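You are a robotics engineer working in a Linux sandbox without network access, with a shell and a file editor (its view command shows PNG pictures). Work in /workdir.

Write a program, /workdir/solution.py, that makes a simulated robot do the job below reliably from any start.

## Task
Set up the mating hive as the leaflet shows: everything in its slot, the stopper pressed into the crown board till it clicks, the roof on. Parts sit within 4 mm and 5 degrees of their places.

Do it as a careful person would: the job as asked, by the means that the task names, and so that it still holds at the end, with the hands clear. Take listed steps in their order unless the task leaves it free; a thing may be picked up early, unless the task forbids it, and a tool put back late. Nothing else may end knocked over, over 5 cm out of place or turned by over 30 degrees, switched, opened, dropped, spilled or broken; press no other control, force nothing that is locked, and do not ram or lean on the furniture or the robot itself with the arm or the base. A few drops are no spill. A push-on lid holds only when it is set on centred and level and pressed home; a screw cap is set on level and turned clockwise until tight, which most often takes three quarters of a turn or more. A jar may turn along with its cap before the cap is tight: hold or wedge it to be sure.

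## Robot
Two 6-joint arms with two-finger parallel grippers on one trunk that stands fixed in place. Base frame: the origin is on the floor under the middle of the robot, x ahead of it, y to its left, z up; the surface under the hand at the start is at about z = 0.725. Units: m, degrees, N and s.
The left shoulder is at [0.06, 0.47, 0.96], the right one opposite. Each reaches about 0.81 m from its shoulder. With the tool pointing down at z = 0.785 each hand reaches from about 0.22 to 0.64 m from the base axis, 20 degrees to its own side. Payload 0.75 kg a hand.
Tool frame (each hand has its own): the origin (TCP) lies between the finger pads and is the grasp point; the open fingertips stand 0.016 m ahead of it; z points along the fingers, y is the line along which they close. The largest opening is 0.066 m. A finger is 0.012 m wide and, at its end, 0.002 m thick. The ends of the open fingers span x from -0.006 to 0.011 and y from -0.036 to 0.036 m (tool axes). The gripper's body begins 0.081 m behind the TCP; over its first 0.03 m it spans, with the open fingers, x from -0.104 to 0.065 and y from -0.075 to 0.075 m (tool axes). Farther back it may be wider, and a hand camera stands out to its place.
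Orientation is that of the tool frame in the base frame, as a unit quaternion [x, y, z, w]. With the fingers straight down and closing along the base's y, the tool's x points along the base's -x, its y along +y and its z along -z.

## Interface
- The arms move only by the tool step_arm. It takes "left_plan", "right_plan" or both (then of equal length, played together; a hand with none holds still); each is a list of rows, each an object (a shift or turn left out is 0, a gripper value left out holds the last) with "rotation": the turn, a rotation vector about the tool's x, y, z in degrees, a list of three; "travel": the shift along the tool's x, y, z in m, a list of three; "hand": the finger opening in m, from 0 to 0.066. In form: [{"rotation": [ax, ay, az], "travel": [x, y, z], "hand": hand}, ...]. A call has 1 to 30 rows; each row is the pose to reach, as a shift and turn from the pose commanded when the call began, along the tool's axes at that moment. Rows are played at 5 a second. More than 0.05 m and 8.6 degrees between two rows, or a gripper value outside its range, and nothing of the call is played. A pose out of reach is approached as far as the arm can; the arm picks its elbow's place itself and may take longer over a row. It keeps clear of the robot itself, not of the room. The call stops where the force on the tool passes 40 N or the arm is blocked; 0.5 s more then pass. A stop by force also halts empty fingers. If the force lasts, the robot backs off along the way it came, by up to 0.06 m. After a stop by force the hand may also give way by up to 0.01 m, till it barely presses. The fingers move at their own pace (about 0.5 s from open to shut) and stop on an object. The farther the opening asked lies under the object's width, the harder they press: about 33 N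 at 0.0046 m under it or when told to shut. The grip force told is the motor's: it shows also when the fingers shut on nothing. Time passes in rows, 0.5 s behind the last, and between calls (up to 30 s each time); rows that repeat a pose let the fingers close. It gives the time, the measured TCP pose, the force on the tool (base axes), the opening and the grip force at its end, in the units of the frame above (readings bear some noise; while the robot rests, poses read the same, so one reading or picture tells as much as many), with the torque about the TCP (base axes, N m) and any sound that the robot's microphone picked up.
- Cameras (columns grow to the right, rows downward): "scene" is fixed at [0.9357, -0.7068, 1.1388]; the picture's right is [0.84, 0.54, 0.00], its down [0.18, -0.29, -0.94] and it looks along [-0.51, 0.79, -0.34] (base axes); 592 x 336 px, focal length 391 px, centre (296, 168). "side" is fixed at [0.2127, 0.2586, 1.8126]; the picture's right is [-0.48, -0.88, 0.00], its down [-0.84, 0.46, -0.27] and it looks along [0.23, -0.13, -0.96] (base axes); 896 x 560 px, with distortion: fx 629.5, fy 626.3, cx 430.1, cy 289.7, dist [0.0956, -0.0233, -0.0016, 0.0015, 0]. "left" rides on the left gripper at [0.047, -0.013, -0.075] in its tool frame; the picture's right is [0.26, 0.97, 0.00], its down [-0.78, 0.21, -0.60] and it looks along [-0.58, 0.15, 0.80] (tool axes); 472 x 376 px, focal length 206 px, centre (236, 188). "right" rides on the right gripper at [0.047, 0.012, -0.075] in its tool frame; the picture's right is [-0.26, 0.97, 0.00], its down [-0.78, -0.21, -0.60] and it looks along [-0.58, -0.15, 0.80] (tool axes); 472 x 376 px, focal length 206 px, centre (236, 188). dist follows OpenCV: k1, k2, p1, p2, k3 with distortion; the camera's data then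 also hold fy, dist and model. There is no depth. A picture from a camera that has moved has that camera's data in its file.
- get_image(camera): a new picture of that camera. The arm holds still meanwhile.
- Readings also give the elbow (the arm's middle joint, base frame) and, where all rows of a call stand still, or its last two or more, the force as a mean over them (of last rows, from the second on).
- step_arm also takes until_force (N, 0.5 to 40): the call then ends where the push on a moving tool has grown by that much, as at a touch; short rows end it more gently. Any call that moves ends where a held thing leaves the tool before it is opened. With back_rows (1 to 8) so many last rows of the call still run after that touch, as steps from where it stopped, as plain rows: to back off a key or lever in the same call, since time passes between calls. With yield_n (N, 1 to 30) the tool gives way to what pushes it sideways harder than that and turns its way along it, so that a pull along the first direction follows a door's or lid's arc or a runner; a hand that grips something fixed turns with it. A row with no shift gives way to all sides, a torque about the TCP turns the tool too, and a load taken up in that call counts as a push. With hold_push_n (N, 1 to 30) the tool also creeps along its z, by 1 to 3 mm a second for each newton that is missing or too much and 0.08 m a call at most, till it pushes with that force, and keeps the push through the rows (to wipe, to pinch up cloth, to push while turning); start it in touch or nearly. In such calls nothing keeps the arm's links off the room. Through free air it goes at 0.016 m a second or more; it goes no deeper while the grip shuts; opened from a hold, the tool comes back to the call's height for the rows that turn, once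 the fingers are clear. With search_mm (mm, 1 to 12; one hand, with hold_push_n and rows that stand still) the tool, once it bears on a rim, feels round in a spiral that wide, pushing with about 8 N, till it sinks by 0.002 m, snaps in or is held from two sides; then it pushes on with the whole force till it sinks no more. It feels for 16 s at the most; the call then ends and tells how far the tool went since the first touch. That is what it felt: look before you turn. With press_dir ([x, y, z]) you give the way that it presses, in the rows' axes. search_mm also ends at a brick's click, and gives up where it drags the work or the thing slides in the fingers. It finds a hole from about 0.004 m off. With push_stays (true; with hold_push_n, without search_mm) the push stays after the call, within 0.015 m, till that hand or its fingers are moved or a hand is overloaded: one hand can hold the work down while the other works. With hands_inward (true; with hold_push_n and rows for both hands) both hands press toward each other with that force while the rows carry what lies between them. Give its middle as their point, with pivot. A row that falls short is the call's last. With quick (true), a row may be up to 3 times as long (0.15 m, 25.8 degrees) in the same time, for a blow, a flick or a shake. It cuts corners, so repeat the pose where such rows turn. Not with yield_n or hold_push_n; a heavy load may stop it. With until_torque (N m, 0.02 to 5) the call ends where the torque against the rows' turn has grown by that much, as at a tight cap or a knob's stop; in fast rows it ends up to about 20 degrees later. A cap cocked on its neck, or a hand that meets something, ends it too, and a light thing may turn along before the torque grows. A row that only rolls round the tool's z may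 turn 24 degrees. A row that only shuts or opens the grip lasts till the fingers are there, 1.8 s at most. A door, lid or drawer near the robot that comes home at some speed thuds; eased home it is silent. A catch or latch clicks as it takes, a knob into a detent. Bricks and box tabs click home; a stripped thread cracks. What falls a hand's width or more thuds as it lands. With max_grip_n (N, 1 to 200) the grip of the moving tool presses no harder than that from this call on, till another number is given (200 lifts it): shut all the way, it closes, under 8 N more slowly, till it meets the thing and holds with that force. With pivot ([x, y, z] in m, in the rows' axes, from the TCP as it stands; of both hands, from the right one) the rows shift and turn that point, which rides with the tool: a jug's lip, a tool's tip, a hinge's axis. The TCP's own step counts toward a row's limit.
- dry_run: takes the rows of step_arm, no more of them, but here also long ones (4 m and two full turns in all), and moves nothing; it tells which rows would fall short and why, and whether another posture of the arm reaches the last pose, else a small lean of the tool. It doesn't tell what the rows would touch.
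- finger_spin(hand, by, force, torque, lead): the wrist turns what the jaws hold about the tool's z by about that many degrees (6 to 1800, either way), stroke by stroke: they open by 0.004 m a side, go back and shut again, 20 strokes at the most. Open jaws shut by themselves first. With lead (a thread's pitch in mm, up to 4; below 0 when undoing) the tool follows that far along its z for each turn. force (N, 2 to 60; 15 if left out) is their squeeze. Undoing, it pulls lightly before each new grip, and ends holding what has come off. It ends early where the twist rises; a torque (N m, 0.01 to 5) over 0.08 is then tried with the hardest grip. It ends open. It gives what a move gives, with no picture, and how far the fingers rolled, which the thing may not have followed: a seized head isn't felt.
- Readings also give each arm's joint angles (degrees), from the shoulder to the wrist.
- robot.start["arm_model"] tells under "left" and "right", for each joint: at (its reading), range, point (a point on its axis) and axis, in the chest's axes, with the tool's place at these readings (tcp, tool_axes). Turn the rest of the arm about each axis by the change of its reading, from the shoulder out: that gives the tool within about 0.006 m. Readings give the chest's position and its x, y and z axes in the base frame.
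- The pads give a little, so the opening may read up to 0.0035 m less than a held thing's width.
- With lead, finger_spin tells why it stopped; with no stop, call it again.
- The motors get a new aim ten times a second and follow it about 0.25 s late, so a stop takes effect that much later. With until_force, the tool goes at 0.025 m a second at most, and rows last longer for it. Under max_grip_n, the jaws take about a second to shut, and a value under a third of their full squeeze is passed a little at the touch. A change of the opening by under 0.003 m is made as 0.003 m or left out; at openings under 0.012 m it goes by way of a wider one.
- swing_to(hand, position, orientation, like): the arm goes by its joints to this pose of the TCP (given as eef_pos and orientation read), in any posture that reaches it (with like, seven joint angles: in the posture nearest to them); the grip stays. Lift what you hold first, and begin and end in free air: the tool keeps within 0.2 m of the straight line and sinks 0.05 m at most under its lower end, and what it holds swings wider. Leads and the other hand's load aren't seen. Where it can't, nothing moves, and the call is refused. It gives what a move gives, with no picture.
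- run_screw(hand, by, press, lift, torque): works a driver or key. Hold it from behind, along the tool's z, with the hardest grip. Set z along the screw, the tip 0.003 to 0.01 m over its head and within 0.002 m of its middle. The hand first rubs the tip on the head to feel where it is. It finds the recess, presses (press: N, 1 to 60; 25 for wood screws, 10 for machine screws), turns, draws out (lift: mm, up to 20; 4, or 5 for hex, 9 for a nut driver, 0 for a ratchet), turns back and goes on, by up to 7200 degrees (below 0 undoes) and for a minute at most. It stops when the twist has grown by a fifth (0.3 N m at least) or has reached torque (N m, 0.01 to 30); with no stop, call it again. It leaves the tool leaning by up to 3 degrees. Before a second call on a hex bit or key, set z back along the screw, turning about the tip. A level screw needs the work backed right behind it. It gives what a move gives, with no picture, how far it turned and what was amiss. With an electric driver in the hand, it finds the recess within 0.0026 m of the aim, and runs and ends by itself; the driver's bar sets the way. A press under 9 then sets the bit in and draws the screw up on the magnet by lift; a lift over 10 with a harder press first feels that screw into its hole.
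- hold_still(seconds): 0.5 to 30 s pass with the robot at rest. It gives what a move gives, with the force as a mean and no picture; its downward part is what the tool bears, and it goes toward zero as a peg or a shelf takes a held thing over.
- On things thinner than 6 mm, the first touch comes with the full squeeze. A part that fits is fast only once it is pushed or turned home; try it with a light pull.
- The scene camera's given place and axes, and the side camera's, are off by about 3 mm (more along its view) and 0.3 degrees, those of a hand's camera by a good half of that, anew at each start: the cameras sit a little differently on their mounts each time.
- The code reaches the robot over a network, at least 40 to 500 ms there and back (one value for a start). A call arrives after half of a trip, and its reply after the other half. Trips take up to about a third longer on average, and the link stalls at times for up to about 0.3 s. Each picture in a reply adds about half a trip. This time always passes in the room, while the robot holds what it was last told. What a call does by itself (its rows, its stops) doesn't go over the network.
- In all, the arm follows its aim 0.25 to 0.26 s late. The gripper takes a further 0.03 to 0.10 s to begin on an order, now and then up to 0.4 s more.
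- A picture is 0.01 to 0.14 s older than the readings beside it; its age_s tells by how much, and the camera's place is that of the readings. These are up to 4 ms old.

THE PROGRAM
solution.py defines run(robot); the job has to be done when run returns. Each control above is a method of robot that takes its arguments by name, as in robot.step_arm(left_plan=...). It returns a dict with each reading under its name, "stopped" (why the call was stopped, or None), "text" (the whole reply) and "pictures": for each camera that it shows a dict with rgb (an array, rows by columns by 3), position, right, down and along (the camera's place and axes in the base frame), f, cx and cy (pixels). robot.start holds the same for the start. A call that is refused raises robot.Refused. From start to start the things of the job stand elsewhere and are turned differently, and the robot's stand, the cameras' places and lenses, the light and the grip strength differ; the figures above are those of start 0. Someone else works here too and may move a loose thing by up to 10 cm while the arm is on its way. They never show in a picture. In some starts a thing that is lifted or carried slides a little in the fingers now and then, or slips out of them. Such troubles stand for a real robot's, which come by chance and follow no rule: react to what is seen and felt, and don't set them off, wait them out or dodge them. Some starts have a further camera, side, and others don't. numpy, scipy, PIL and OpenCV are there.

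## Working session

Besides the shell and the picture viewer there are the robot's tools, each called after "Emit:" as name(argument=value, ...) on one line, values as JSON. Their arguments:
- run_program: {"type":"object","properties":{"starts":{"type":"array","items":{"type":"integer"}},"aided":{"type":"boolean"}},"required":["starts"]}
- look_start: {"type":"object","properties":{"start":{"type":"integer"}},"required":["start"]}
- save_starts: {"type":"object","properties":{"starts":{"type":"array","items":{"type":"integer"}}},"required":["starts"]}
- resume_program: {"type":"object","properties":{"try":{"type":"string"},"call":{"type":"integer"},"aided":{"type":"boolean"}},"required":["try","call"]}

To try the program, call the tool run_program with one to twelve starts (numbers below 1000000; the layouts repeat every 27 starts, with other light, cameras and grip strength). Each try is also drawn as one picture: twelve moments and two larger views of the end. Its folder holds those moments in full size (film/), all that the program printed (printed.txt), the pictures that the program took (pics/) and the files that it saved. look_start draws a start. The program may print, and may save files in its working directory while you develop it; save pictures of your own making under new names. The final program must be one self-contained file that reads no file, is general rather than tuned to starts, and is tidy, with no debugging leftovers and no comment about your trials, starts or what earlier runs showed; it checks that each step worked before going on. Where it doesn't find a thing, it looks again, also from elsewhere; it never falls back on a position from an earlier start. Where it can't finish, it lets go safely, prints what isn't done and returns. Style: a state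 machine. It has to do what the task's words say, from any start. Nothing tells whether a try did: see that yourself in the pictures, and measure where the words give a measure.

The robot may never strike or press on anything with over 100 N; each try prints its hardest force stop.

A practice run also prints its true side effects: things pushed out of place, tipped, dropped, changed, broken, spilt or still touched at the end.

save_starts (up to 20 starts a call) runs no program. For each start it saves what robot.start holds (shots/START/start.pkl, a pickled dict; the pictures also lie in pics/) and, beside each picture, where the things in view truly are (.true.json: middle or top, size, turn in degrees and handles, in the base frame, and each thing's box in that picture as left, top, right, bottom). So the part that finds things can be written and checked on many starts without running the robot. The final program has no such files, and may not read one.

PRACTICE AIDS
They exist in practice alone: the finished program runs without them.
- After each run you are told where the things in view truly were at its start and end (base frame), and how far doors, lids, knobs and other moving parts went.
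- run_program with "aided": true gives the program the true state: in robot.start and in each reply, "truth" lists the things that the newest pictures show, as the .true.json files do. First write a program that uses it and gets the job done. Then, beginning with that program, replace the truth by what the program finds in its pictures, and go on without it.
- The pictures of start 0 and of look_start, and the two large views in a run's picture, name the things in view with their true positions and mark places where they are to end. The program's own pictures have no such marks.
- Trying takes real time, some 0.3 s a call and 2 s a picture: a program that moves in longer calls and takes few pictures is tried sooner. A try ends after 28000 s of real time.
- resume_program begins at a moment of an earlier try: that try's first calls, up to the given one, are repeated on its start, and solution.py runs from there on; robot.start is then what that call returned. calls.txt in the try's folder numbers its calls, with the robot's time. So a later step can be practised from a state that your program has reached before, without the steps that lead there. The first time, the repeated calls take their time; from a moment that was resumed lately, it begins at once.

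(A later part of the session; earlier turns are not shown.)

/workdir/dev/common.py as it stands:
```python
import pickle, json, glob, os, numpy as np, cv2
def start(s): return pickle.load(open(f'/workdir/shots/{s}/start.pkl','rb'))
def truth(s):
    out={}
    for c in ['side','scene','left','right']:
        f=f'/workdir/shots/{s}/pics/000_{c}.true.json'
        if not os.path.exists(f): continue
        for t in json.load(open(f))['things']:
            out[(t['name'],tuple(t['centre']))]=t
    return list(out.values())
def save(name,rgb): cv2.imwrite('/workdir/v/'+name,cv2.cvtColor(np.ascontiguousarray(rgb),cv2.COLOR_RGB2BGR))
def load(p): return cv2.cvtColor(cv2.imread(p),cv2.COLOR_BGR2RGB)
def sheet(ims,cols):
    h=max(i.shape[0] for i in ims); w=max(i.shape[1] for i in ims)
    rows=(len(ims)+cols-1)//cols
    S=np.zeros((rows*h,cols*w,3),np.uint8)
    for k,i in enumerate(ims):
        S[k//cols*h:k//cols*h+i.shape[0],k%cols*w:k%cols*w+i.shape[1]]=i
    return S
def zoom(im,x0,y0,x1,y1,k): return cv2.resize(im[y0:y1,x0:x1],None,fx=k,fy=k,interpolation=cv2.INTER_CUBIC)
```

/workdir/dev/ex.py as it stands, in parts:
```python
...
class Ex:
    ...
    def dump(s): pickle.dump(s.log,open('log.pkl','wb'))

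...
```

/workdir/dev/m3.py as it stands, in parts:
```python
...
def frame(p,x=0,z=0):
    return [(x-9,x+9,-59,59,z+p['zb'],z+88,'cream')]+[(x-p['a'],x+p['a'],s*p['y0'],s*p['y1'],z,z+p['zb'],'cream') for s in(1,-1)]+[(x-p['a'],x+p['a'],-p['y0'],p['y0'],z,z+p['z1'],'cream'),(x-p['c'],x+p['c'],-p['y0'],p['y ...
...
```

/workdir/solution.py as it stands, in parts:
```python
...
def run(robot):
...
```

View /workdir/v/a.png

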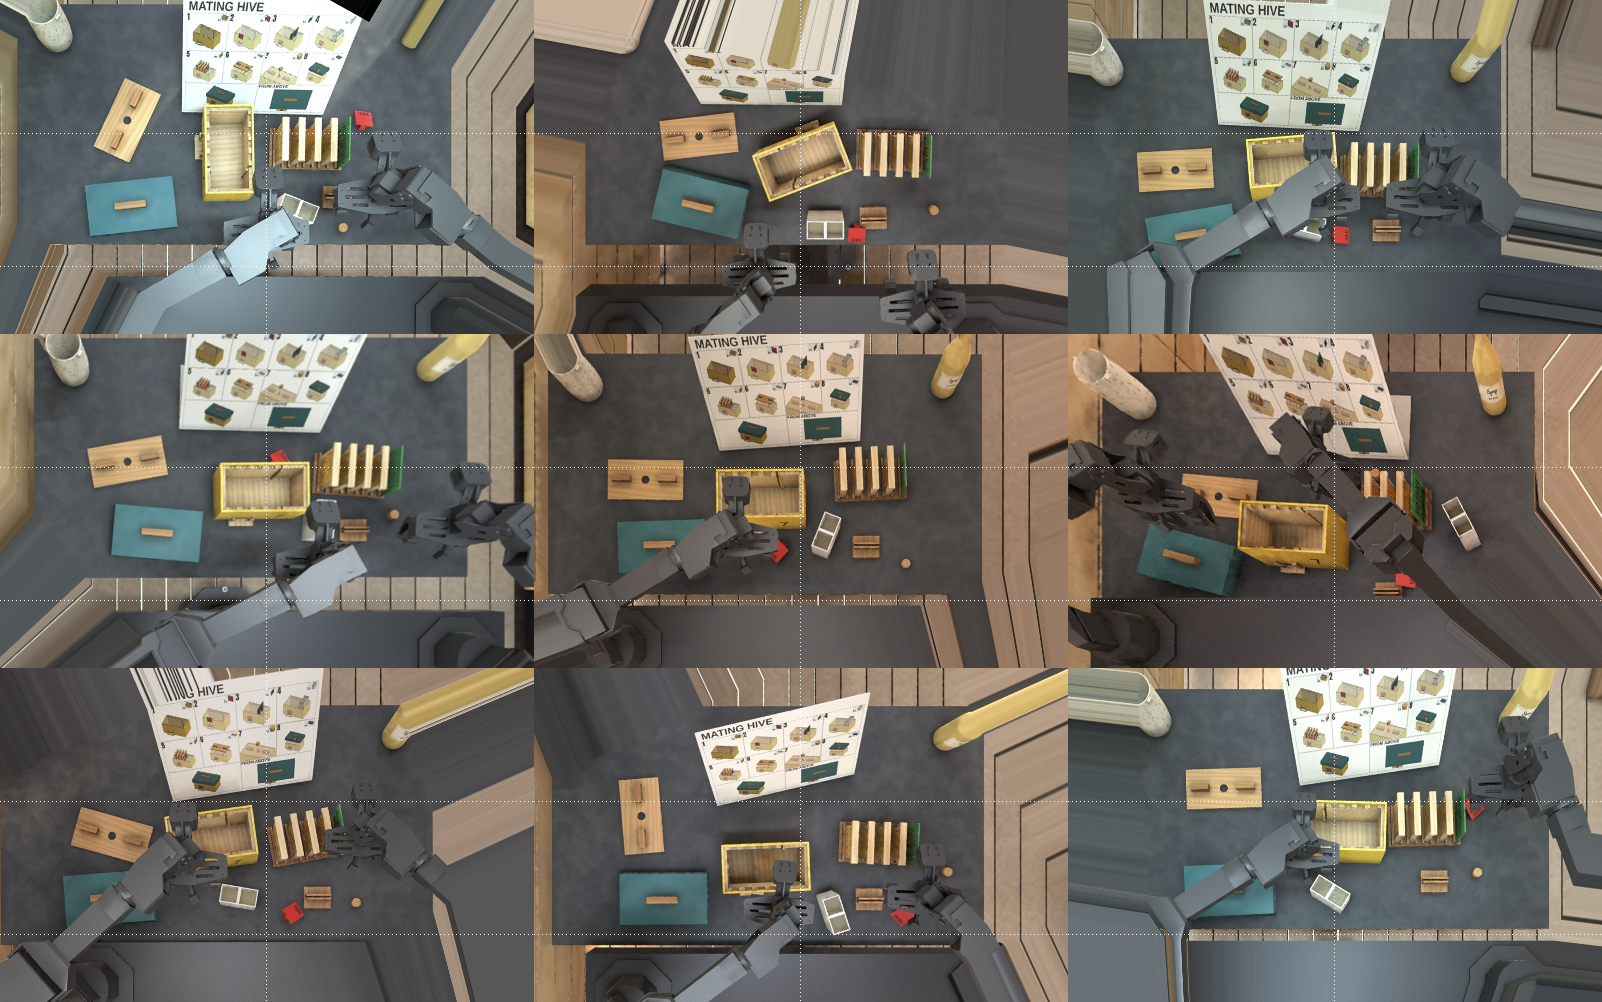

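```bash
mkdir -p /workdir/dev/src; cd /workdir/dev/src; cat > a_geometry.py <<'EOF'
"""Sets up the mating hive as its leaflet shows.

The hand cameras find every thing by fitting the edges of its known shape. A Kalman filter
holds the poses of the things together with the errors of the arms' joint readings. A state
machine stands the hive within reach, then picks, seats and checks each part in its turn.
"""
import math

import cv2
import numpy as np

MM = 0.001
TABLE = 0.725
EYE = np.eye(4)


# ------------------------------------------------------------------ geometry

def unit(v):
    v = np.asarray(v, float)
    return v / (np.linalg.norm(v, axis=-1, keepdims=True) + 1e-12)


def pose(p=(0, 0, 0), R=None):
    T = np.eye(4)
    T[:3, 3] = p
    if R is not None:
        T[:3, :3] = R
    return T


def shift(x=0, y=0, z=0):
    """A translation given in mm."""
    return pose((x * MM, y * MM, z * MM))


def turn(axis, degrees):
    return pose(R=cv2.Rodrigues(unit(axis) * math.radians(degrees))[0])


def rx(degrees):
    return turn((1, 0, 0), degrees)


def ry(degrees):
    return turn((0, 1, 0), degrees)


def rz(degrees):
    return turn((0, 0, 1), degrees)


def inv(T):
    out = np.zeros_like(T)
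    out[..., :3, :3] = np.swapaxes(T[..., :3, :3], -1, -2)
    out[..., :3, 3:] = -out[..., :3, :3] @ T[..., :3, 3:]
    out[..., 3, 3] = 1
    return out


def apply(T, points):
    return np.asarray(points) @ np.swapaxes(T[..., :3, :3], -1, -2) + (T[:3, 3] if T.ndim == 2 else T[..., None, :3, 3])


def step_pose(step):
    """The pose for a step: a shift in m, then a rotation vector in radians."""
    return pose(step[:3], cv2.Rodrigues(np.array(step[3:], float))[0])


def step_between(A, B):
    D = inv(A) @ B
    return np.r_[D[:3, 3], cv2.Rodrigues(D[:3, :3])[0].ravel()]


def angle_between(A, B):
    return math.degrees(np.linalg.norm(step_between(A, B)[3:]))


def adjoint(T):
    """Carries a small step from the axes of T to those that T is given in."""
    R = T[:3, :3]
    return np.block([[R, np.cross(T[:3, 3], R.T).T], [np.zeros((3, 3)), R]])


def spread(x, y, z, about_x, about_y, about_z):
    """Standard deviations of a pose, from mm and degrees."""
    return np.diag([x * MM, y * MM, z * MM, *np.radians([about_x, about_y, about_z])])


def from_quaternion(q):
    x, y, z, w = unit(q)
    return np.array([[1 - 2 * (y * y + z * z), 2 * (x * y - z * w), 2 * (x * z + y * w)],
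                     [2 * (x * y + z * w), 1 - 2 * (x * x + z * z), 2 * (y * z - x * w)],
                     [2 * (x * z - y * w), 2 * (y * z + x * w), 1 - 2 * (x * x + y * y)]])


def camera_pose(picture):
    u, _, v = np.linalg.svd(np.array([picture["right"], picture["down"], picture["along"]], float).T)
    return pose(picture["position"], u @ v)


CORNERS = np.array([(x, y, z) for x in (-1, 1) for y in (-1, 1) for z in (-1, 1)], float)


class Boxes:
    """Oriented boxes: a pose and three half sizes each."""

    def __init__(self, poses, halves):
        self.poses, self.halves = np.reshape(poses, (-1, 4, 4)), np.reshape(halves, (-1, 3))

    @classmethod
    def of(cls, spans):
        """From rows (x0, x1, y0, y1, z0, z1) in mm."""
        spans = np.array([s[:6] for s in spans], float).reshape(-1, 3, 2) * MM
        return cls([pose(c) for c in spans.mean(2)], np.ptp(spans, axis=2) / 2)

    def __add__(self, other):
        return Boxes(np.vstack([self.poses, other.poses]), np.vstack([self.halves, other.halves]))

    def moved(self, T):
        return Boxes(T @ self.poses, self.halves)

    def corners(self):
        return apply(self.poses, CORNERS * self.halves[:, None])

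    def gaps(self, poses, others, far=0.04):
        """The least gap to the others, up to far, with these boxes at each of the poses."""
        placed = np.reshape(poses, (-1, 1, 4, 4)) @ self.poses
        out = np.full(len(placed), far)
        back = inv(others.poses)
        radius = np.linalg.norm(self.halves, axis=1)
        for first in range(0, len(placed), 100):
            mine = placed[first:first + 100]
            local = np.abs(apply(back, mine[..., :3, 3].reshape(-1, 3))) - others.halves[:, None]
            near = np.linalg.norm(np.maximum(local, 0), axis=2).reshape(len(back), len(mine), -1) < radius + far
            b, n, a = np.nonzero(near)
            np.minimum.at(out, n + first, separation(back[b] @ mine[n, a], others.halves[b], self.halves[a]))
        return out

    def hide(self, origins, targets):
        """Whether a box lies between each origin and its target."""
        back = inv(self.poses)
        a, b = apply(back, origins), apply(back, targets)
        d = np.where(np.abs(b - a) < 1e-9, 1e-9, b - a)
        one, two = (-self.halves[:, None] - a) / d, (self.halves[:, None] - a) / d
        enter, leave = np.minimum(one, two).max(2), np.maximum(one, two).min(2)
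        return ((enter < leave) & (leave > 0) & (enter < 0.98)).any(0)


def separation(T, a, b):
    """Separating axis gaps between boxes a at the origin and boxes b at the poses T."""
    R, t = T[:, :3, :3], T[:, :3, 3]
    A = np.abs(R)
    best = np.maximum((np.abs(t) - a - (A * b[:, None]).sum(2)).max(1),
                      (np.abs((R * t[:, :, None]).sum(1)) - b - (A * a[:, :, None]).sum(1)).max(1))
    for i in range(3):
        j, k = (i + 1) % 3, (i + 2) % 3
        apart = np.abs(t[:, k, None] * R[:, j] - t[:, j, None] * R[:, k])
        reach = (a[:, j, None] * A[:, k] + a[:, k, None] * A[:, j]
                 + np.roll(b, -1, 1) * np.roll(A[:, i], -2, 1) + np.roll(b, -2, 1) * np.roll(A[:, i], -1, 1))
        length = np.sqrt(np.maximum(1 - R[:, i] ** 2, 1e-9))
        best = np.maximum(best, np.where(length > 0.05, (apart - reach) / length, -1).max(1))
    return best


# ------------------------------------------------------------------ the robot's build

UPPER_ARM = np.array([0.06, 0, 0.3])
FOREARM, WRIST_TO_TOOL = 0.3, 0.1997
JOINT_AXES = np.eye(3)[[2, 1, 1, 2, 1, 2]]
JOINT_OFFSETS = np.array([(0, 0, 0), (0, 0, 0), UPPER_ARM, (0, 0, FOREARM), (0, 0, 0), (0, 0, 0)])
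JOINT_LOW = np.array([-120, -85, 12, -125, 10, -170])
JOINT_HIGH = np.array([120, 68, 160, 125, 122, 170])
DOWN = ry(180)

# Cross sections of a finger in mm: tool z, x from and to, inner and outer face.
FINGER = np.array([(16, -1, 8, 0, 2.5), (-5, -8, 13, 0.5, 9), (-30, -19, 20, 2, 17),
                   (-45, -25, 26, 3, 26), (-55, -25, 26, 3.5, 27), (-81, -22, 18, 4, 26)])
PALM = Boxes.of([(-28, 28, -75, 75, -112, -81), (0, 65, -28, 28, -112, -72),
                 (-104, 0, -32, 32, -150, -81), (-45, 45, -40, 40, -200, -112)])
TRUNK = Boxes.of([(-150, 170, -600, 600, 700, 900)])
TABLE_TOP = Boxes.of([(0, 1500, -1000, 1000, 600, TABLE / MM)])


def links(shoulder, q):
    """The frames of the six joints and of the tool, for joint angles in degrees."""
    frames, T = [], pose(shoulder)
    for offset, axis, angle in zip(JOINT_OFFSETS, JOINT_AXES, q):
        T = T @ pose(offset, cv2.Rodrigues(axis * math.radians(angle))[0])
        frames.append(T)
    return np.array(frames + [T @ pose((0, 0, WRIST_TO_TOOL))])


def joints_for(shoulder, T):
    """Joint angles with the elbow up and the wrist bent down, for one tool pose or many."""
    R = T[..., :3, :3]
    w = T[..., :3, 3] - R[..., 2] * WRIST_TO_TOOL - shoulder
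    upper, far = np.linalg.norm(UPPER_ARM), np.linalg.norm(w, axis=-1)
    lean = np.arctan2(np.hypot(w[..., 0], w[..., 1]), w[..., 2])
    waist = np.arctan2(w[..., 1], w[..., 0])
    split = (upper ** 2 - FOREARM ** 2) / far
    lift = lean - np.arccos(np.clip((far + split) / (2 * upper), -1, 1)) - math.atan2(UPPER_ARM[0], UPPER_ARM[2])
    pitch = lean + np.arccos(np.clip((far - split) / (2 * FOREARM), -1, 1))
    c, s, cp, sp = (f(a)[..., None] for a in (waist, pitch) for f in (np.cos, np.sin))
    ahead, y = c * R[..., 0, :] + s * R[..., 1, :], c * R[..., 1, :] - s * R[..., 0, :]
    x, z = cp * ahead - sp * R[..., 2, :], sp * ahead + cp * R[..., 2, :]
    return np.degrees(np.stack([waist, lift, pitch - lift, np.arctan2(y[..., 2], x[..., 2]),
                                np.arccos(np.clip(z[..., 2], -1, 1)), np.arctan2(z[..., 1], -z[..., 0])], -1))


def leeway(shoulder, T):
    """Degrees from the nearest joint limit; below zero where the pose is out of reach."""
    q = joints_for(shoulder, T)
    far = np.linalg.norm(T[..., :3, 3] - T[..., :3, 2] * WRIST_TO_TOOL - shoulder, axis=-1)
    beyond = np.maximum(far - np.linalg.norm(UPPER_ARM) - FOREARM, 0) / MM
    return np.minimum(q - JOINT_LOW, JOINT_HIGH - q).min(-1) - beyond


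def finger_section(z):
    return [np.interp(-z, -FINGER[:, 0], FINGER[:, k]) for k in range(1, 5)]


def gripper(opening):
    """The boxes of a gripper in its tool frame."""
    cuts, spans = (16, 11, 4, -5, -17, -32, -81), []
    for ahead, behind in zip(cuts, cuts[1:]):
        x0, x1, _, outer = finger_section(max(behind + 1, -55))
        inner = finger_section(ahead)[2]
        spans += [(x0, x1, s * (opening / 2 / MM + inner), s * (opening / 2 / MM + outer), behind, ahead) for s in (1, -1)]
    return Boxes.of(spans) + PALM


def finger_hulls(opening):
    """Convex pieces of both fingers in the tool frame, eight corners each."""
    rings = np.array([[[(x, s * (opening / 2 / MM + y), z) for x in (x0, x1) for y in (y0, y1)]
                       for z, x0, x1, y0, y1 in FINGER] for s in (1, -1)]) * MM
    return np.concatenate([rings[:, :-1], rings[:, 1:]], 2).reshape(-1, 8, 3)
EOF
cat > b_things.py <<'EOF'


# ------------------------------------------------------------------ the things

# The colour of each material on faces that look up and on those that look sideways.
COLOURS = {
    "table": ((85, 89, 97), (85, 89, 97)),
    "yellow": ((218, 198, 88), (145, 118, 30)),
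    "pine": ((190, 172, 140), (135, 104, 68)),
    "ply": ((200, 165, 120), (120, 85, 50)),
    "beech": ((190, 148, 108), (110, 72, 42)),
    "walnut": ((150, 112, 85), (95, 62, 42)),
    "cream": ((240, 225, 185), (175, 145, 100)),
    "comb": ((170, 115, 45), (150, 100, 40)),
    "cork": ((215, 175, 125), (130, 90, 55)),
    "white": ((232, 232, 230), (160, 155, 145)),
    "paper": ((225, 225, 220), (215, 215, 210)),
    "fondant": ((150, 150, 128), (150, 150, 128)),
    "green": ((95, 175, 115), (45, 100, 50)),
    "red": ((190, 62, 62), (125, 36, 34)),
    "teal": ((75, 138, 150), (24, 60, 58)),
    "dark": ((48, 44, 42), (45, 40, 35)),
    "hole": ((75, 72, 72), (75, 72, 72)),
}
MATERIAL = {name: i for i, name in enumerate(COLOURS)}


class Shape:
    """A solid of boxes (x0, x1, y0, y1, z0, z1, material) and upright cones
    (r0, r1, z0, z1, material), given in mm, with points along its edges."""
    STEP = 2.5 * MM

    def __init__(self, boxes, cones=(), solid=None):
        spans = np.array([b[:6] for b in boxes], float).reshape(-1, 3, 2) * MM
        self.lo, self.hi = spans.min(2), spans.max(2)
        self.material = np.array([MATERIAL[b[6]] for b in boxes], int)
        self.cones = [(*np.array(c[:4]) * MM, MATERIAL[c[4]]) for c in cones]
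        self.solid = Boxes.of(solid or boxes)
        points, ways = (np.vstack(x) for x in zip(*self.edges()))
        first = np.sort(np.unique(points.round(4), axis=0, return_index=True)[1])
        self.points, self.ways = points[first], ways[first]
        self.low, self.high = self.points.min(0), self.points.max(0)
        self.middle = (self.low + self.high) / 2
        self.corners = self.middle + CORNERS * (self.high - self.middle)

    def edges(self):
        axes = np.eye(3)
        for lo, hi in zip(self.lo, self.hi):
            for a in range(3):
                n = int((hi[a] - lo[a]) / self.STEP + 0.5)
                u, v = axes[(a + 1) % 3], axes[(a + 2) % 3]
                for corner in (0 * u, u, v, u + v):
                    p = lo + (hi - lo) * (corner + np.outer((np.arange(n) + 0.5) / max(n, 1), axes[a]))
                    around = np.sort([self.filling(p + 2e-5 * w) for w in (u + v, u - v, v - u, -u - v)], 0)
                    count = (around > 0).sum(0)
                    keep = (count % 2 == 1) | ((count == 2) & (around[2] != around[3]))
                    yield p[keep], np.tile(axes[a], (keep.sum(), 1))
        a = np.linspace(0, 2 * math.pi, 36, endpoint=False)
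        for r0, r1, z0, z1, _ in self.cones:
            for r, z in ((r0, z0), (r1, z1)):
                yield np.c_[r * np.cos(a), r * np.sin(a), 0 * a + z], np.c_[-np.sin(a), np.cos(a), 0 * a]

    def filling(self, p):
        inside = np.all((p[:, None] > self.lo) & (p[:, None] < self.hi), 2)
        return (inside * self.material).max(1, initial=0)

    def cast(self, o, d):
        """Which of the unit rays d from o hit, and distance, material and normal for these."""
        r = 1 / np.where(np.abs(d) < 1e-9, 1e-9, d)
        a, b = (self.low - MM - o) * r, (self.high + MM - o) * r
        near = np.flatnonzero(np.maximum(np.minimum(a, b).max(1), 0) < np.maximum(a, b).min(1))
        d, r = d[near], r[near].astype(np.float32)
        far, material, normal = np.full(len(d), np.inf), np.zeros(len(d), int), np.zeros((len(d), 3))
        if len(self.lo) and len(d):
            lo, hi = (self.lo - o).astype(np.float32), (self.hi - o).astype(np.float32)
            ends = [(lo[:, k] * r[:, k, None], hi[:, k] * r[:, k, None]) for k in range(3)]
            enter = [np.minimum(*e) for e in ends]
            first = np.maximum(np.maximum(enter[0], enter[1]), enter[2])
            last = np.minimum(np.minimum(np.maximum(*ends[0]), np.maximum(*ends[1])), np.maximum(*ends[2]))
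            first = np.where((first < last) & (first > 0), first, np.inf)
            box, rows = first.argmin(1), np.arange(len(d))
            axis = np.argmax([e[rows, box] for e in enter], 0)
            far[:], material[:] = first[rows, box], self.material[box]
            normal[rows, axis] = -np.sign(d[rows, axis])
        for r0, r1, z0, z1, stuff in self.cones if len(d) else ():
            slope = (r1 - r0) / (z1 - z0)
            radius = r0 + slope * (o[2] - z0)
            A = d[:, 0] ** 2 + d[:, 1] ** 2 - (slope * d[:, 2]) ** 2
            B = d[:, :2] @ o[:2] - radius * slope * d[:, 2]
            root = B * B - A * (o[:2] @ o[:2] - radius ** 2)
            wall = (-B - np.sqrt(np.maximum(root, 0))) / np.where(np.abs(A) < 1e-9, 1e-9, A)
            p = o + d * wall[:, None]
            hits = [(wall, (root > 0) & (p[:, 2] > z0) & (p[:, 2] < z1), unit(p * [1, 1, 0]))]
            for rim, z, sign in ((r0, z0, -1), (r1, z1, 1)):
                cap = (z - o[2]) * r[:, 2]
                inside = np.linalg.norm(o[:2] + d[:, :2] * cap[:, None], axis=1) < rim
                hits.append((cap, inside, np.tile([0, 0, sign], (len(d), 1))))
            for distance, hit, n in hits:
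                hit = hit & (distance > 0) & (distance < far)
                far[hit], material[hit], normal[hit] = distance[hit], stuff, n[hit]
        return near, far, material, normal


def both(box, axis):
    """A box and its mirror image along the axis."""
    return [box, tuple(-v if i // 2 == axis else v for i, v in enumerate(box))]


FRAME_SLOTS = (-85, -50, -15, 20)
RACK_SLOTS = (-84, -40, 4, 48)
RACK_END_SLOT = 90
PORCH = -40


def hive_shape():
    walls = both((-119, 119, 60, 66, 0, 118, "yellow"), 1) + both((113, 119, -60, 60, 0, 118, "yellow"), 0)
    liner = both((105, 113, -60, 60, 0, 112, "pine"), 0) + [(-105, 105, -52, 52, 0, 12, "pine")]
    for box in ((-105, 43, 52, 60, 0, 102), (49, 105, 52, 60, 0, 112), (49, 54, 47, 52, 0, 100)):
        liner += both((*box, "pine"), 1)
    ends = [-105] + [x + side for x in FRAME_SLOTS for side in (-10, 10)] + [43]
    for x0, x1 in zip(ends[::2], ends[1::2]):
        liner += both((x0, x1, 52, 60, 102, 112, "pine"), 1)
    porch = (both((26, 32, -71.4, -66, 12, 44, "pine"), 0) + both((19, 32, -75.3, -71.4, 12, 44, "pine"), 0)
             + [(-36, 36, -88, -66, 4, 12, "pine"), (-16, 16, -66.1, -66, 14, 25.5, "dark")])
    return Shape(walls + liner + [(x0 + PORCH, x1 + PORCH, *rest) for x0, x1, *rest in porch])


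def rack_shape():
    rails = [(x + side * 10.2, x + side * 15.4) for x in RACK_SLOTS for side in (1, -1)]
    rails += [(RACK_END_SLOT + side * 3, RACK_END_SLOT + side * 8.6) for side in (1, -1)]
    return Shape([(-107, 107, -60, 60, 0, 12, "walnut")] + [(*x, -57, 57, 12, 26, "walnut") for x in rails])


def slide_shape():
    body = [(-25, 25, 0, 3.4, 0, 56, "red"), (-8, 8, -18, 0, 39, 56, "red")]
    return Shape(body + [(k * 4.5 - 1, k * 4.5 + 1, -0.05, 3.45, 3.5, 16, "dark") for k in range(-3, 4)], solid=body)


HIVE, RACK, SLIDE = hive_shape(), rack_shape(), slide_shape()
EXCLUDER = Shape([(-2, 2, -59, 59, 0, 98, "green")])
FEEDER = Shape(both((21.5, 24.5, -51, 51, 0, 97, "white"), 0) + both((-21.5, 21.5, 48, 51, 0, 97, "white"), 1)
               + [(-21.5, 21.5, -4, 4, 62, 97, "white"), (-21.5, 21.5, -48, 48, 3, 62, "fondant"),
                  (-21.5, 21.5, -48, 48, 0, 3, "white")])
FRAME = Shape([(-9, 9, -59, 59, 79, 88, "cream"), (-8.9, 8.9, -41, 41, 6, 79, "comb"), (-9, 9, -41, 41, 0, 6, "cream")]
              + both((-9, 9, 41, 47, 0, 79, "cream"), 1), solid=[(-9, 9, -59, 59, 79, 88), (-9, 9, -47, 47, 0, 79)])
CROWN = Shape([(-112, 112, -59, 59, 0, 6, "ply")] + both((40, 95, -8.6, 8.6, 6, 23, "beech"), 0), [(12, 12, 6, 6.05, "hole")])
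STOPPER = Shape([], [(11.5, 13.3, 0, 22, "cork")], solid=[(-12, 12, -12, 12, 0, 22)])
ROOF = Shape([(-127, 127, -74, 74, 0, 46, "teal"), (-45, 45, -10, 10, 46, 66, "beech")])
HOLDER = Shape([(-32.5, 32.5, -40, 40, 0, 11.5, "beech")] + both((2.7, 8.4, -37, 37, 11.5, 32, "beech"), 0))
LEAFLET = Shape([(-210, 210, 0, 3, 0, 297, "paper")])
EOF
cat > c_vision.py <<'EOF'


# ------------------------------------------------------------------ what is known

class Node:
    """A frame that rides on its parent, or stands in the room if it has none."""

    def __init__(self, name, T=EYE, parent=None):
        self.name, self.T, self.parent, self.slot = name, T, parent, None

    @property
    def world(self):
        return self.T if self.parent is None else self.parent.world @ self.T

    def rides_on(self, other):
        return self is other or (self.parent is not None and self.parent.rides_on(other))

    def state(self):
        return self.T

    def nudge(self, state, step):
        self.T = state @ step_pose(step)

    def basis(self):
        """The step of this frame for each of its uncertain quantities."""
        return np.eye(6)


class Belief:
    """The joint covariance of all nodes, six quantities each."""

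    def __init__(self):
        self.nodes, self.cov = [], np.zeros((0, 0))

    def reset(self, node, doubt):
        if node.slot is None:
            node.slot = slice(len(self.cov), len(self.cov) + 6)
            self.nodes.append(node)
            self.cov = np.pad(self.cov, (0, 6))
        self.cov[node.slot, :] = self.cov[:, node.slot] = 0
        self.loosen(node, doubt)

    def loosen(self, node, doubt):
        self.cov[node.slot, node.slot] += doubt @ doubt.T

    def sway(self, node):
        """The step of a node in the room, as a function of all uncertain quantities."""
        M = np.zeros((6, len(self.cov))) if node.parent is None else adjoint(inv(node.T)) @ self.sway(node.parent)
        M[:, node.slot] += node.basis()
        return M

    def relative(self, node, other):
        return self.sway(node) - adjoint(inv(node.world) @ other.world) @ self.sway(other)

    def save(self):
        return [(n, n.parent, n.state()) for n in self.nodes], self.cov.copy()

    def restore(self, saved):
        for node, parent, state in saved[0]:
            node.parent = parent
            node.nudge(state, np.zeros(6))
        self.cov = saved[1].copy()


# ------------------------------------------------------------------ fitting shapes to pictures

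def features(rgb):
    """Brightness and two colour ratios, on a logarithmic scale."""
    c = np.log(np.asarray(rgb, np.float32) + 12)
    r, g, b = c[..., 0], c[..., 1], c[..., 2]
    return np.stack([(r + g) * 0.3, (r - g) * 1.2, b - (r + g) / 2], -1)


LOOKS = features(np.array(list(COLOURS.values())))


def colour_fit(seen, expected):
    """1 where the hue and saturation seen agree with those expected, falling to 0."""
    c, e = seen[..., 1:], expected[..., 1:]
    strength = (e * e).sum(-1)
    scale = np.clip((c * e).sum(-1) / (strength + 1e-6), 0.55, 1.35)
    off = ((c - scale[..., None] * e) ** 2).sum(-1)
    return 1 / (1 + (off / (0.02 + 0.03 * strength)) ** 2)


def sample(image, uv):
    uv = uv.astype(np.float32)
    return cv2.remap(image, uv[..., 0], uv[..., 1], cv2.INTER_LINEAR, borderMode=cv2.BORDER_REPLICATE)


def cast(things, o, d):
    """Distance, material and normal of what each ray meets first."""
    far, material, normal = np.full(len(d), np.inf), np.zeros(len(d), int), np.tile([0.0, 0, 1], (len(d), 1))
    for thing in things:
        T = thing.world
        R = T[:3, :3]
        rays, distance, stuff, n = thing.shape.cast((o - T[:3, 3]) @ R, d @ R)
        nearer = distance < far[rays]
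        rays = rays[nearer]
        far[rays], material[rays], normal[rays] = distance[nearer], stuff[nearer], n[nearer] @ R.T
    return far, material, normal


class Picture:
    def __init__(self, data, camera):
        self.camera, self.rgb = camera, data["rgb"]
        self.f = np.array([data["f"], data.get("fy", data["f"])])
        self.centre = np.array([data["cx"], data["cy"]]) - 0.5
        self.distortion = data.get("dist")
        self.size = np.array(self.rgb.shape[1::-1])
        self.soft = cv2.GaussianBlur(self.rgb.astype(np.float32), (0, 0), 0.6)
        self.features = features(self.soft)
        self.hidden = np.zeros(self.rgb.shape[:2], np.uint8)

    def project(self, points):
        local = apply(inv(self.camera.world), points)
        u = local[..., :2] / np.maximum(local[..., 2:], MM)
        if self.distortion is not None:
            k1, k2, p1, p2 = self.distortion[:4]
            x, y = u[..., 0], u[..., 1]
            r2 = np.minimum(x * x + y * y, 2)
            g = 1 + k1 * r2 + k2 * r2 * r2
            u = np.stack([x * g + 2 * p1 * x * y + p2 * (r2 + 2 * x * x), y * g + p1 * (r2 + 2 * y * y) + 2 * p2 * x * y], -1)
        return u * self.f + self.centre

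    def cover(self, hulls, margin, mask=None):
        """Marks the pixels behind convex bodies, given by their corners, as hidden."""
        mask = self.hidden if mask is None else mask
        depth = apply(inv(self.camera.world), hulls)[..., 2]
        for corners, ahead in zip(self.project(hulls), depth):
            if ahead.max() > 0.01:
                outline = cv2.convexHull(np.clip(corners, -3e4, 3e4).astype(np.int32))
                cv2.fillConvexPoly(mask, outline, 1)
                cv2.polylines(mask, [outline], True, 1, 2 * margin)

    def shows(self, uv, border=2):
        inside = np.all((uv >= border) & (uv <= self.size - 1 - border), -1)
        at = np.clip(np.rint(uv), 0, self.size - 1).astype(int)
        return inside & (self.hidden[at[..., 1], at[..., 0]] == 0)


class Outline:
    """The visible edge points of one thing in one picture, with the look of both sides."""

    def __init__(self, picture, thing, scene, most=350):
        self.picture, self.thing = picture, thing
        T, eye = thing.world, picture.camera.world[:3, 3]
        points, ways = apply(T, thing.shape.points), thing.shape.ways @ T[:3, :3].T
        uv = picture.project(points)
        i = np.flatnonzero(picture.shows(uv) & ((points - eye) @ picture.camera.world[:3, 2] > 0.02))
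        ray = unit(points[i] - eye)
        seen = cast(scene, eye, ray)[0] > np.linalg.norm(points[i] - eye, axis=1) - 0.4 * MM
        i, ray = i[seen], ray[seen]
        along = picture.project(points[i] + ways[i] * MM) - uv[i]
        normal = unit(along[:, ::-1] * [-1, 1])
        across = unit(np.cross(ray, ways[i]))
        across *= np.sign(((picture.project(points[i] + across * MM) - uv[i]) * normal).sum(1))[:, None]
        beside = unit(ray + across * np.array([1.2, -1.2])[:, None, None] / picture.f[0])
        far, material, facing = (x.reshape(2, len(i), *x.shape[1:]) for x in cast(scene, eye, beside.reshape(-1, 3)))
        up = np.clip(facing[..., 2:], 0, 1)
        looks = LOOKS[material, 0] * up + LOOKS[material, 1] * (1 - up)
        contrast = np.linalg.norm(looks[0] - looks[1], axis=1)
        crease = (np.abs((facing[0] * facing[1]).sum(1)) < 0.5) | (np.ptp(np.minimum(far, 9), axis=0) > 0.015)
        length = np.minimum(np.linalg.norm(along, axis=1) * Shape.STEP / MM / 3, 1)
        weight = np.where(contrast > 0.12, np.minimum(contrast / 0.5, 1), 0.25 * crease) * length
        k = np.flatnonzero(weight > 0.04)
        stride = max(1, len(k) / most)
        k = k[(np.arange(int(len(k) / stride)) * stride).astype(int)]
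        self.points, self.normal, self.weight = thing.shape.points[i[k]], normal[k], weight[k] * stride
        self.looks, self.known, self.signed = looks[:, k], material[:, k] > 0, contrast[k] > 0.12

    def profile(self, reach, pitch):
        """How much each place along each point's normal looks like that edge, and where it is."""
        uv = self.picture.project(apply(self.thing.world, self.points))
        gap, count = int(round(1 / pitch)), int(math.ceil(reach / pitch))
        t = np.arange(-count - 2 * gap, count + 2 * gap + 1) * pitch
        at = uv[:, None] + t[:, None] * self.normal[:, None]
        seen, light = sample(self.picture.features, at), sample(self.picture.soft, at)

        def aside(values, pixels):
            return values[:, (2 + pixels) * gap:values.shape[1] - (2 - pixels) * gap]

        change = aside(seen, 1) - aside(seen, -1)
        size = np.linalg.norm(change, axis=-1)
        agree = (change * unit(self.looks[0] - self.looks[1])[:, None]).sum(-1) / (size + 1e-6)
        score = np.where(self.signed[:, None], np.clip(agree, 0, 1), 0.8) * size ** 2 / (size ** 2 + 0.006)
        for pixels, look, known in zip((2, -2), self.looks, self.known):
            floor = np.where(known, 0.15, 0.5)[:, None]
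            score *= floor + (1 - floor) * colour_fit(aside(seen, pixels), look[:, None])
        slope = np.linalg.norm(aside(light, 1) - aside(light, -1), axis=-1)
        before, here, after = slope[:, :-2], slope[:, 1:-1], slope[:, 2:]
        peak = np.pad((here >= before) & (here > after), ((0, 0), (1, 1)))
        fine = np.clip(0.5 * (before - after) / np.minimum(before - 2 * here + after, -1e-6), -0.5, 0.5)
        shown = self.picture.shows(at, 1)
        return score * peak * aside(shown, 2) * aside(shown, -2), aside(t[None], 0) + np.pad(fine, ((0, 0), (1, 1))) * pitch

    def jacobian(self):
        """Pixels along the normals for a step of the thing."""
        nearby = self.picture.project(apply(self.thing.world, self.points + np.eye(4, 3)[:, None] * 1e-4))
        slope = ((nearby[:3] - nearby[3]) * self.normal).sum(2).T * 1e4
        return np.c_[slope, np.cross(self.points, slope)]


class Fit:
    """Moves the nodes, within their uncertainty, till the things' edges fall on those seen."""
    TRUST = 0.25
    SHAKE = spread(0.15, 0.15, 0.25, 0.05, 0.05, 0.05)

    def __init__(self, belief, pictures, things, scene, tries=3):
        self.belief, self.things, self.scene = belief, things, scene
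        self.pairs = [(p, t) for p in pictures for t in things]
        self.start = [(node, node.state()) for node in belief.nodes]
        self.rng = np.random.default_rng(0)
        self.whiten()
        self.z, self.cov = np.zeros(self.root.shape[1]), np.eye(self.root.shape[1])
        self.draw()
        results = []
        for z in self.guesses(tries):
            self.set(z)
            self.refine(3.5, 2.2, 1.5)
            self.refine(1.3, 1.0)
            results.append((self.judge(), self.z))
        self.set(max(results, key=lambda r: r[0])[1])
        self.refine(1.0, 0.8)
        self.merit = self.judge()

    def whiten(self):
        """Finds the few independent unit normal quantities that show in the pictures."""
        M = np.array([self.belief.relative(t, p.camera) for p, t in self.pairs])
        scaled = (M * np.array([1, 1, 1, 0.1, 0.1, 0.1])[:, None]).reshape(-1, M.shape[2])
        size, way = np.linalg.eigh(scaled @ self.belief.cov @ scaled.T)
        keep = size > 1e-10
        self.root = self.belief.cov @ scaled.T @ (way[:, keep] / np.sqrt(size[keep]))
        self.steps = dict(zip(self.pairs, M @ self.root))

    def set(self, z):
        self.z, x = z, self.root @ z
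        for node, state in self.start:
            node.nudge(state, x[node.slot])

    def draw(self):
        self.lines = [o for o in (Outline(p, t, self.scene) for p, t in self.pairs) if len(o.points) > 2]
        if self.lines:
            self.J = np.vstack([o.jacobian() @ self.steps[o.picture, o.thing] for o in self.lines])
            self.weight = np.concatenate([o.weight for o in self.lines])
            ends = np.cumsum([0] + [len(o.points) for o in self.lines])
            self.rows = [slice(a, b) for a, b in zip(ends, ends[1:])]

    def profiles(self, reach, pitch=1.0):
        return (np.vstack(x) for x in zip(*(o.profile(reach, pitch) for o in self.lines)))

    def guesses(self, tries, draws=500):
        """Distinct starting points, from random sets of likely edge matches."""
        if not self.lines:
            return [self.z]
        wander = np.linalg.norm(self.J, axis=1)
        reach = int(np.clip(2.5 * np.percentile(wander, 85) + 2, 4, 60))
        score, at = self.profiles(reach)
        odds = (score ** 2 * self.weight[:, None] * np.exp(-0.5 * (at / (1.5 * wander[:, None] + 1)) ** 2)).ravel()
        if odds.sum() <= 0:
            return [self.z]
        Z = [self.z[None]]
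        for k in (2, 3, 4, 6):
            pick = self.rng.choice(len(odds), (draws, k), p=odds / odds.sum())
            A = self.J[pick // score.shape[1]]
            Z.append((A * np.linalg.solve(A @ A.transpose(0, 2, 1) + 0.7 * np.eye(k), at.ravel()[pick][..., None])).sum(1))
        Z = np.vstack(Z)
        some = self.rng.permutation(len(score))[:300]
        J, weight = self.J[some], self.weight[some] * len(score) / len(some)
        score, at, rows = score[some].astype(np.float32), at[some], np.arange(len(some))
        apart = np.subtract.outer(*[np.arange(score.shape[1], dtype=np.float32)] * 2)
        for width in (2.5, 1.8, 1.2):
            near = score[:, None, :] * np.exp(-0.5 * (apart / width) ** 2)
            where = np.clip(np.rint(Z @ J.T) + reach, 0, 2 * reach).astype(int)
            value = near.max(2)[rows, where] * weight
            best = np.argsort(0.5 * (Z * Z).sum(1) - self.TRUST * value.sum(1))[:60]
            goal = at[rows, near.argmax(2)[rows, where[best]]]
            WJ = value[best][:, :, None] * J * self.TRUST / width
            Z = np.linalg.solve(WJ.transpose(0, 2, 1) @ J + np.eye(J.shape[1]), (WJ * goal[:, :, None]).sum(1)[..., None])[..., 0]
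        out = []
        for z in Z:
            if len(out) < tries and all(np.average((J @ (z - y)) ** 2, weights=weight) > 4 for y in out):
                out.append(z)
        return out

    def matches(self, width):
        score, at = self.profiles(2.5 * width + 1, 0.5 if width < 2 else 1.0)
        near = score * np.exp(-0.5 * (at / width) ** 2)
        rows, k = np.arange(len(near)), near.argmax(1)
        return near[rows, k] * self.weight, at[rows, k]

    def refine(self, *widths):
        self.draw()
        for width in widths if self.lines else ():
            value, goal = self.matches(width)
            self.stiffness = value * self.TRUST / (0.5 * width) ** 2
            WJ = self.J * self.stiffness[:, None]
            self.set(self.z + np.linalg.solve(WJ.T @ self.J + np.eye(len(self.z)), WJ.T @ goal - self.z))

    def judge(self):
        """Sets for each thing the edge length that should show, and the share of it that does."""
        self.due, found = dict.fromkeys(self.things, 0.0), dict.fromkeys(self.things, 0.0)
        if self.lines:
            value = self.matches(1.0)[0]
            for line, rows in zip(self.lines, self.rows):
                found[line.thing] += value[rows].sum()
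                self.due[line.thing] += line.weight.sum()
        self.share = {t: found[t] / (self.due[t] + 1) for t in self.things}
        return self.TRUST * (sum(found.values()) - 0.25 * sum(self.due.values())) - 0.5 * self.z @ self.z

    def keep(self):
        """Narrows the belief by what was seen, allowing for small errors of shape and lens."""
        gain = np.eye(len(self.z))
        for line, rows in zip(self.lines, self.rows) if self.lines else ():
            J, steps = line.jacobian(), self.steps[line.picture, line.thing]
            told = (J * self.stiffness[rows, None]).T @ J
            shake = adjoint(inv(line.thing.world) @ line.picture.camera.world) @ self.SHAKE
            gain += steps.T @ np.linalg.solve(np.eye(6) + told @ shake @ shake.T, told) @ steps
        self.belief.cov = self.belief.cov - self.root @ (np.eye(len(gain)) - np.linalg.inv(gain)) @ self.root.T
EOF
cat > ../build.sh <<'EOF'
#!/bin/bash
cat /workdir/dev/src/[a-z]_*.py > /workdir/dev/main.py
EOF
chmod +x ../build.sh; ../build.sh; cd ..; python -c "
import time; t=time.time()
from main import *
print(time.time()-t)
sh=np.array([.06,-.47,.96]); q=np.array([30,20,70,25,60,-100.]); T=links(sh,q)[-1]; print(joints_for(sh,T),leeway(sh,T))
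g=gripper(.03); Ts=np.array([pose((0,0,z))@DOWN for z in np.linspace(.1,.16,1000)]); t=time.time(); print(g.gaps(Ts,HIVE.solid)[::100],time.time()-t)
print([len(s.points) for s in (HIVE,RACK,SLIDE,FRAME,FEEDER,LEAFLET)])
"
```

```text
0.19992709159851074
[  30.   20.   70.   25.   60. -100.] 47.999999999999986
[0.018      0.0194     0.0194     0.02301802 0.02448    0.02448
 0.02830952 0.02830952 0.03109524 0.03109524] 0.04932594299316406
[3670, 2716, 408, 888, 784, 1152]
```

```bash
cd /workdir/dev; cat > e1.py <<'EOF'
from main import *
from common import truth, save, sheet
import pickle,glob
np.set_printoptions(precision=2,suppress=True,linewidth=200)
SH={'left':np.array([.06,.47,.96]),'right':np.array([.06,-.47,.96])}; SG={'left':np.array([-1,1,1,-1,1,-1.]),'right':np.ones(6)}
SHAPES={'mating hive':HIVE,'fondant feeder':FEEDER,'comb frame':FRAME,'queen excluder':EXCLUDER,'crown board':CROWN,'hive roof':ROOF,'stopper':STOPPER,'slide holder':HOLDER,'frame holder':RACK,'entrance slide':SLIDE}
def true_pose(t):
    s=SHAPES[t['name']]; R=rz(t['yaw'])
    if t['name']=='entrance slide': return pose([*t['centre'][:2],TABLE])@R@shift(0,22,0)@rx(64)
    T=pose([*t['centre'][:2],t['foot_top_z'][0]])@R
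    return T@shift(0,11,0) if t['name']=='mating hive' else T
def readT(r,h): return pose(r[h+'_eef_pos'],from_quaternion(r[h+'_orientation']))
def readq(r,h): return np.delete(r[h+'_joint angles'],2)*SG[h]
def jac(h,q):
    F=links(SH[h],q); return np.array([adjoint(inv(F[-1])@f)[:,3:]@a for f,a in zip(F,JOINT_AXES)]).T
def levers(h,q):
    F=links(SH[h],q); g=apply(F[-1],[-.01,0,-.1]); return np.array([np.cross(g-f[:3,3],[0,0,-1])@(f[:3,:3]@a) for f,a in zip(F,JOINT_AXES)])
if __name__=='__main__':
  out={}
  for run in('005_start20','004_start6','004_start8','006_start25'):
    L=pickle.load(open(f'../runs/{run}/log.pkl','rb')); tr=[t for t in truth(int(run.split('start')[1])) if t['name'] in SHAPES]; D=[]
    if run=='004_start8': L=L[:8]
    if run=='006_start25': L=L[:11]
    for l in L:
        h=l['cam']
        if h not in SH: continue
        B=Belief(); things=[Node(t['name'],true_pose(t)) for t in tr]
        for t in things: t.shape=SHAPES[t.name]; B.reset(t,spread(.4,.4,.05,.02,.02,.3) if t.name not in('queen excluder','entrance slide') else spread(2,2,1,2,2,.5))
        hand=Node('hand',readT(l['read'],h)); T0=hand.T; cam=Node('cam',inv(hand.T)@camera_pose(l['pic']),hand); B.reset(hand,spread(6,6,6,2.5,2.5,4)); B.reset(cam,spread(0,0,0,0,0,0))
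        p=Picture(l['pic'],cam); p.cover(apply(hand.T,finger_hulls(l['read'][h+'_width'])),3)
        near=[t for t in things if np.linalg.norm(t.T[:3,3]-hand.T[:3,3])<.4]
        import time; t0=time.time(); f=Fit(B,[p],near,things,4); f.keep()
        e=step_between(T0,hand.T); C=B.cov[hand.slot,hand.slot]; q=readq(l['read'],h); Ji=np.linalg.inv(jac(h,q))
        if f.merit>15:
            D.append((h,q,e,C)); print(run,h[0],'%.0f %.2fs'%(f.merit,time.time()-t0),q.round(0),np.degrees(Ji@e),np.degrees(np.sqrt(np.diag(Ji@C@Ji.T))).max().round(2))
    out[run]=D
  pickle.dump(out,open('e1.pkl','wb'))
EOF
python e1.py | cut -c1-150 | awk 'NR%2==0'
```

```text
005_start20 l 41 0.32s [-40.  54.  41.   4.  99.  30.] [-1.5   1.03 -1.45  3.7  -0.12  3.41] 0.37
005_start20 l 57 0.22s [-41.  24.  92.  12.  51. -45.] [-1.5   0.25 -0.14  3.87 -0.65  3.16] 0.18
005_start20 l 52 0.20s [-50.  19. 108.  47.  37. -78.] [-1.5   0.34 -0.4   3.31 -0.26  3.77] 0.31
005_start20 l 81 0.50s [-39.  45.  58. -18.  72.  45.] [-1.66  0.79 -1.13  3.95 -0.51  3.02] 0.26
005_start20 l 40 0.08s [-16.   8. 118.   1.  69.  -1.] [-1.26  0.02 -0.15  3.34 -0.34  3.63] 0.21
005_start20 l 21 0.07s [-14.  29.  95.  -0.  92. 145.] [-2.02 -0.1   0.29  3.35 -0.7   3.02] 0.17
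005_start20 l 48 0.09s [ -46.   16.  119.   27.   74. -146.] [-1.9   0.   -0.33  2.78  0.09  3.36] 0.19
005_start20 l 42 0.07s [ -18.   42.   84.   38.   67. -151.] [-1.41 -0.51  1.16  3.52 -1.15  2.79] 0.37
005_start20 l 21 0.06s [ -9.  20. 128. 103.  17. -64.] [-1.66 -0.15  0.06  1.86 -0.43  4.97] 1.12
005_start20 r 54 0.31s [  -7.   26.  141.   63.   56. -128.] [ 0.84 -0.14 -0.22 -0.59 -0.94  2.76] 0.41
005_start20 r 93 0.22s [55. 37. 76.  8. 79. 26.] [ 0.25  0.06  0.47 -0.19 -1.32  2.32] 0.13
005_start20 r 25 0.33s [ 59.  39.  87. -16.  82. 144.] [-0.04 -0.4   0.98 -0.02 -1.25  2.14] 0.19
005_start20 r 59 0.22s [  26.   15.  133.   60.   35. -119.] [ 1.06 -0.2   0.58  0.63 -1.72  1.99] 0.28
005_start20 r 21 0.24s [ -14.   32.  115.   42.   58. -125.] [ 0.24 -0.71  1.   -0.25 -1.63  2.1 ] 0.25
005_start20 r 65 0.17s [19. 39. 71.  4. 83. -5.] [ 0.   -0.17  0.91 -0.02 -1.72  1.68] 0.42
005_start20 r 48 0.19s [ -8.  36. 109.  64.  63.  34.] [ 0.38  0.09  0.2  -0.21 -1.14  1.74] 0.35
005_start20 r 32 0.17s [ -8.  52.  85.  59.  86. -34.] [ 0.48 -0.41  0.47 -0.49 -1.37  2.28] 0.64
005_start20 r 62 0.18s [ 20.  14. 116.  -0.  31.  38.] [-0.09  0.27  0.01  0.13 -1.1   1.47] 0.47
005_start20 r 23 0.16s [ -8.  31. 131. 105.  55. -51.] [ 0.63 -0.19 -0.21 -0.23 -1.62  2.52] 0.57
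005_start20 r 102 0.27s [ 52.  22. 130.  62. -33.  61.] [-0.23  0.1   0.04 -1.12 -0.4   2.85] 0.32
004_start6 l 107 0.19s [ -54.   21.   91.   -4.   49. -170.] [-1.08 -0.28  0.78  0.43 -2.51 -4.71] 0.15
004_start6 l 128 0.23s [-62.  33.  70.  20.  79.  86.] [-0.59  0.24 -0.03 -0.15 -1.81 -3.99] 0.21
004_start6 l 57 0.15s [ -55.   36.   73.   -0.   71. -172.] [-0.92 -0.49  1.38 -0.08 -2.8  -4.31] 0.16
004_start6 l 61 0.17s [ -47.   39.   68.   -0.   73. -165.] [-0.83 -0.63  1.68 -0.09 -2.89 -4.07] 0.17
004_start6 l 82 0.18s [-55.  36.  73.  -0.  71. -82.] [-0.56 -1.07  2.47 -0.22 -3.54 -3.83] 0.18
004_start8 l 112 0.23s [-55.  18.  94.  22.  64.  98.] [-0.71  0.26  0.27  0.51 -0.86 -0.2 ] 0.16
004_start8 l 116 0.20s [ -42.   12.  104.  -12.   48. -144.] [-0.38 -0.09  0.75  0.03 -1.15  0.83] 0.15
006_start25 l 38 0.15s [ -44.   29.  105.   14.   24. -139.] [-0.19  0.9  -1.61  1.39  2.75  1.9 ] 0.44
006_start25 l 28 0.15s [-29.  33. 104. -65.  42.  98.] [-0.76  0.5  -1.89  4.73  2.31 -2.09] 0.45
006_start25 l 18 0.11s [-44.  28. 111.  20.  17. -65.] [-0.12  0.86 -1.59  0.07  2.66  3.24] 0.72
006_start25 l 37 0.13s [ -33.   47.   75.  -20.   64. -112.] [-0.35  1.57 -2.93  2.16  3.9   0.6 ] 0.19
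006_start25 l 33 0.13s [ -40.   41.   87.   -5.   48. -128.] [-0.21  1.07 -2.15  1.85  3.47  1.32] 0.23
```

```bash
cd /workdir/dev; cat > e2.py <<'EOF'
from e1 import *
out=pickle.load(open('e1.pkl','rb'))
for flex in(0,1):
 for run,D in out.items():
  for h in SH:
    d=[x for x in D if x[0]==h]
    if len(d)<6: continue
    x=np.zeros(18); Pr=np.diag(np.r_[np.radians([1,1,1,3,3,3]),[.0015]*3,np.radians([.2]*3),np.radians([1e-6,1,2,10,10,1e-6])*(flex+1e-6)]**-2.)
    for it in range(4):
        H=Pr.copy(); g=-Pr@x; R=[]
        for _,q,e,C in d:
            lv=levers(h,q); T=inv(links(SH[h],q)[-1])@links(SH[h],q+np.degrees(x[:6]+x[12:]*lv))[-1]@step_pose(x[6:12])
            r=step_between(T,step_pose(e)); J=jac(h,q); A=np.c_[J,np.eye(6),J*lv]; W=np.linalg.inv(C+spread(.7,.7,.7,.15,.15,.15)**2); w=1/(1+r@W@r/15) if it else 1
            H+=w*A.T@W@A; g+=w*A.T@W@r; R.append(r)
        x+=np.linalg.solve(H,g)
    R=np.array(R); print(run,h,len(d),'dq',np.degrees(x[:6]),'mount',x[6:9]*1000,'flex',np.degrees(x[13:17]),'res',np.median(abs(R[:,:3]),0)*1480,np.degrees(np.median(abs(R[:,3:]),0))*1.48)
EOF
python e2.py
```

```text
005_start20 left 18 dq [-1.49  0.2   0.08  3.57 -0.86  3.33] mount [-1.4   1.2  -0.16] flex [ 0. -0.  0. -0.] res [1.36 1.28 1.09] [0.24 0.1  0.09]
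005_start20 right 22 dq [ 0.25 -0.33  0.42 -0.26 -0.87  2.18] mount [-1.8  -0.09  3.14] flex [0. 0. 0. 0.] res [0.83 1.02 1.1 ] [0.4  0.18 0.16]
004_start6 left 11 dq [-0.61 -0.65  0.99 -0.14 -2.25 -3.9 ] mount [-0.04  2.22  3.33] flex [ 0. -0.  0. -0.] res [0.96 0.37 0.49] [0.16 0.06 0.09]
006_start25 left 10 dq [-0.33  0.85 -1.31  2.03  2.44  1.09] mount [ 0.1  -0.77 -0.49] flex [-0. -0. -0. -0.] res [1.27 0.57 0.49] [0.29 0.34 0.22]
005_start20 left 18 dq [-1.48 -0.27  0.32  3.55 -0.93  3.34] mount [-1.09  1.29 -0.16] flex [ 0.87 -0.65 -0.45 -4.08] res [1.11 0.89 1.04] [0.25 0.15 0.11]
005_start20 right 22 dq [ 0.25 -0.71  0.42 -0.27 -0.83  2.2 ] mount [-1.9  -0.08  3.45] flex [0.65 0.22 3.66 1.88] res [1.06 1.09 0.72] [0.32 0.18 0.17]
004_start6 left 11 dq [-0.61 -0.78  0.96 -0.14 -2.33 -3.9 ] mount [0.03 2.22 2.92] flex [ 0.3   0.24  0.55 -6.3 ] res [0.86 0.41 0.43] [0.15 0.07 0.09]
006_start25 left 10 dq [-0.31  0.94 -1.02  2.04  2.46  1.11] mount [ 0.27 -0.7  -0.67] flex [-0.1  -1.32 -1.87 -2.25] res [1.21 0.57 0.46] [0.28 0.39 0.19]
```

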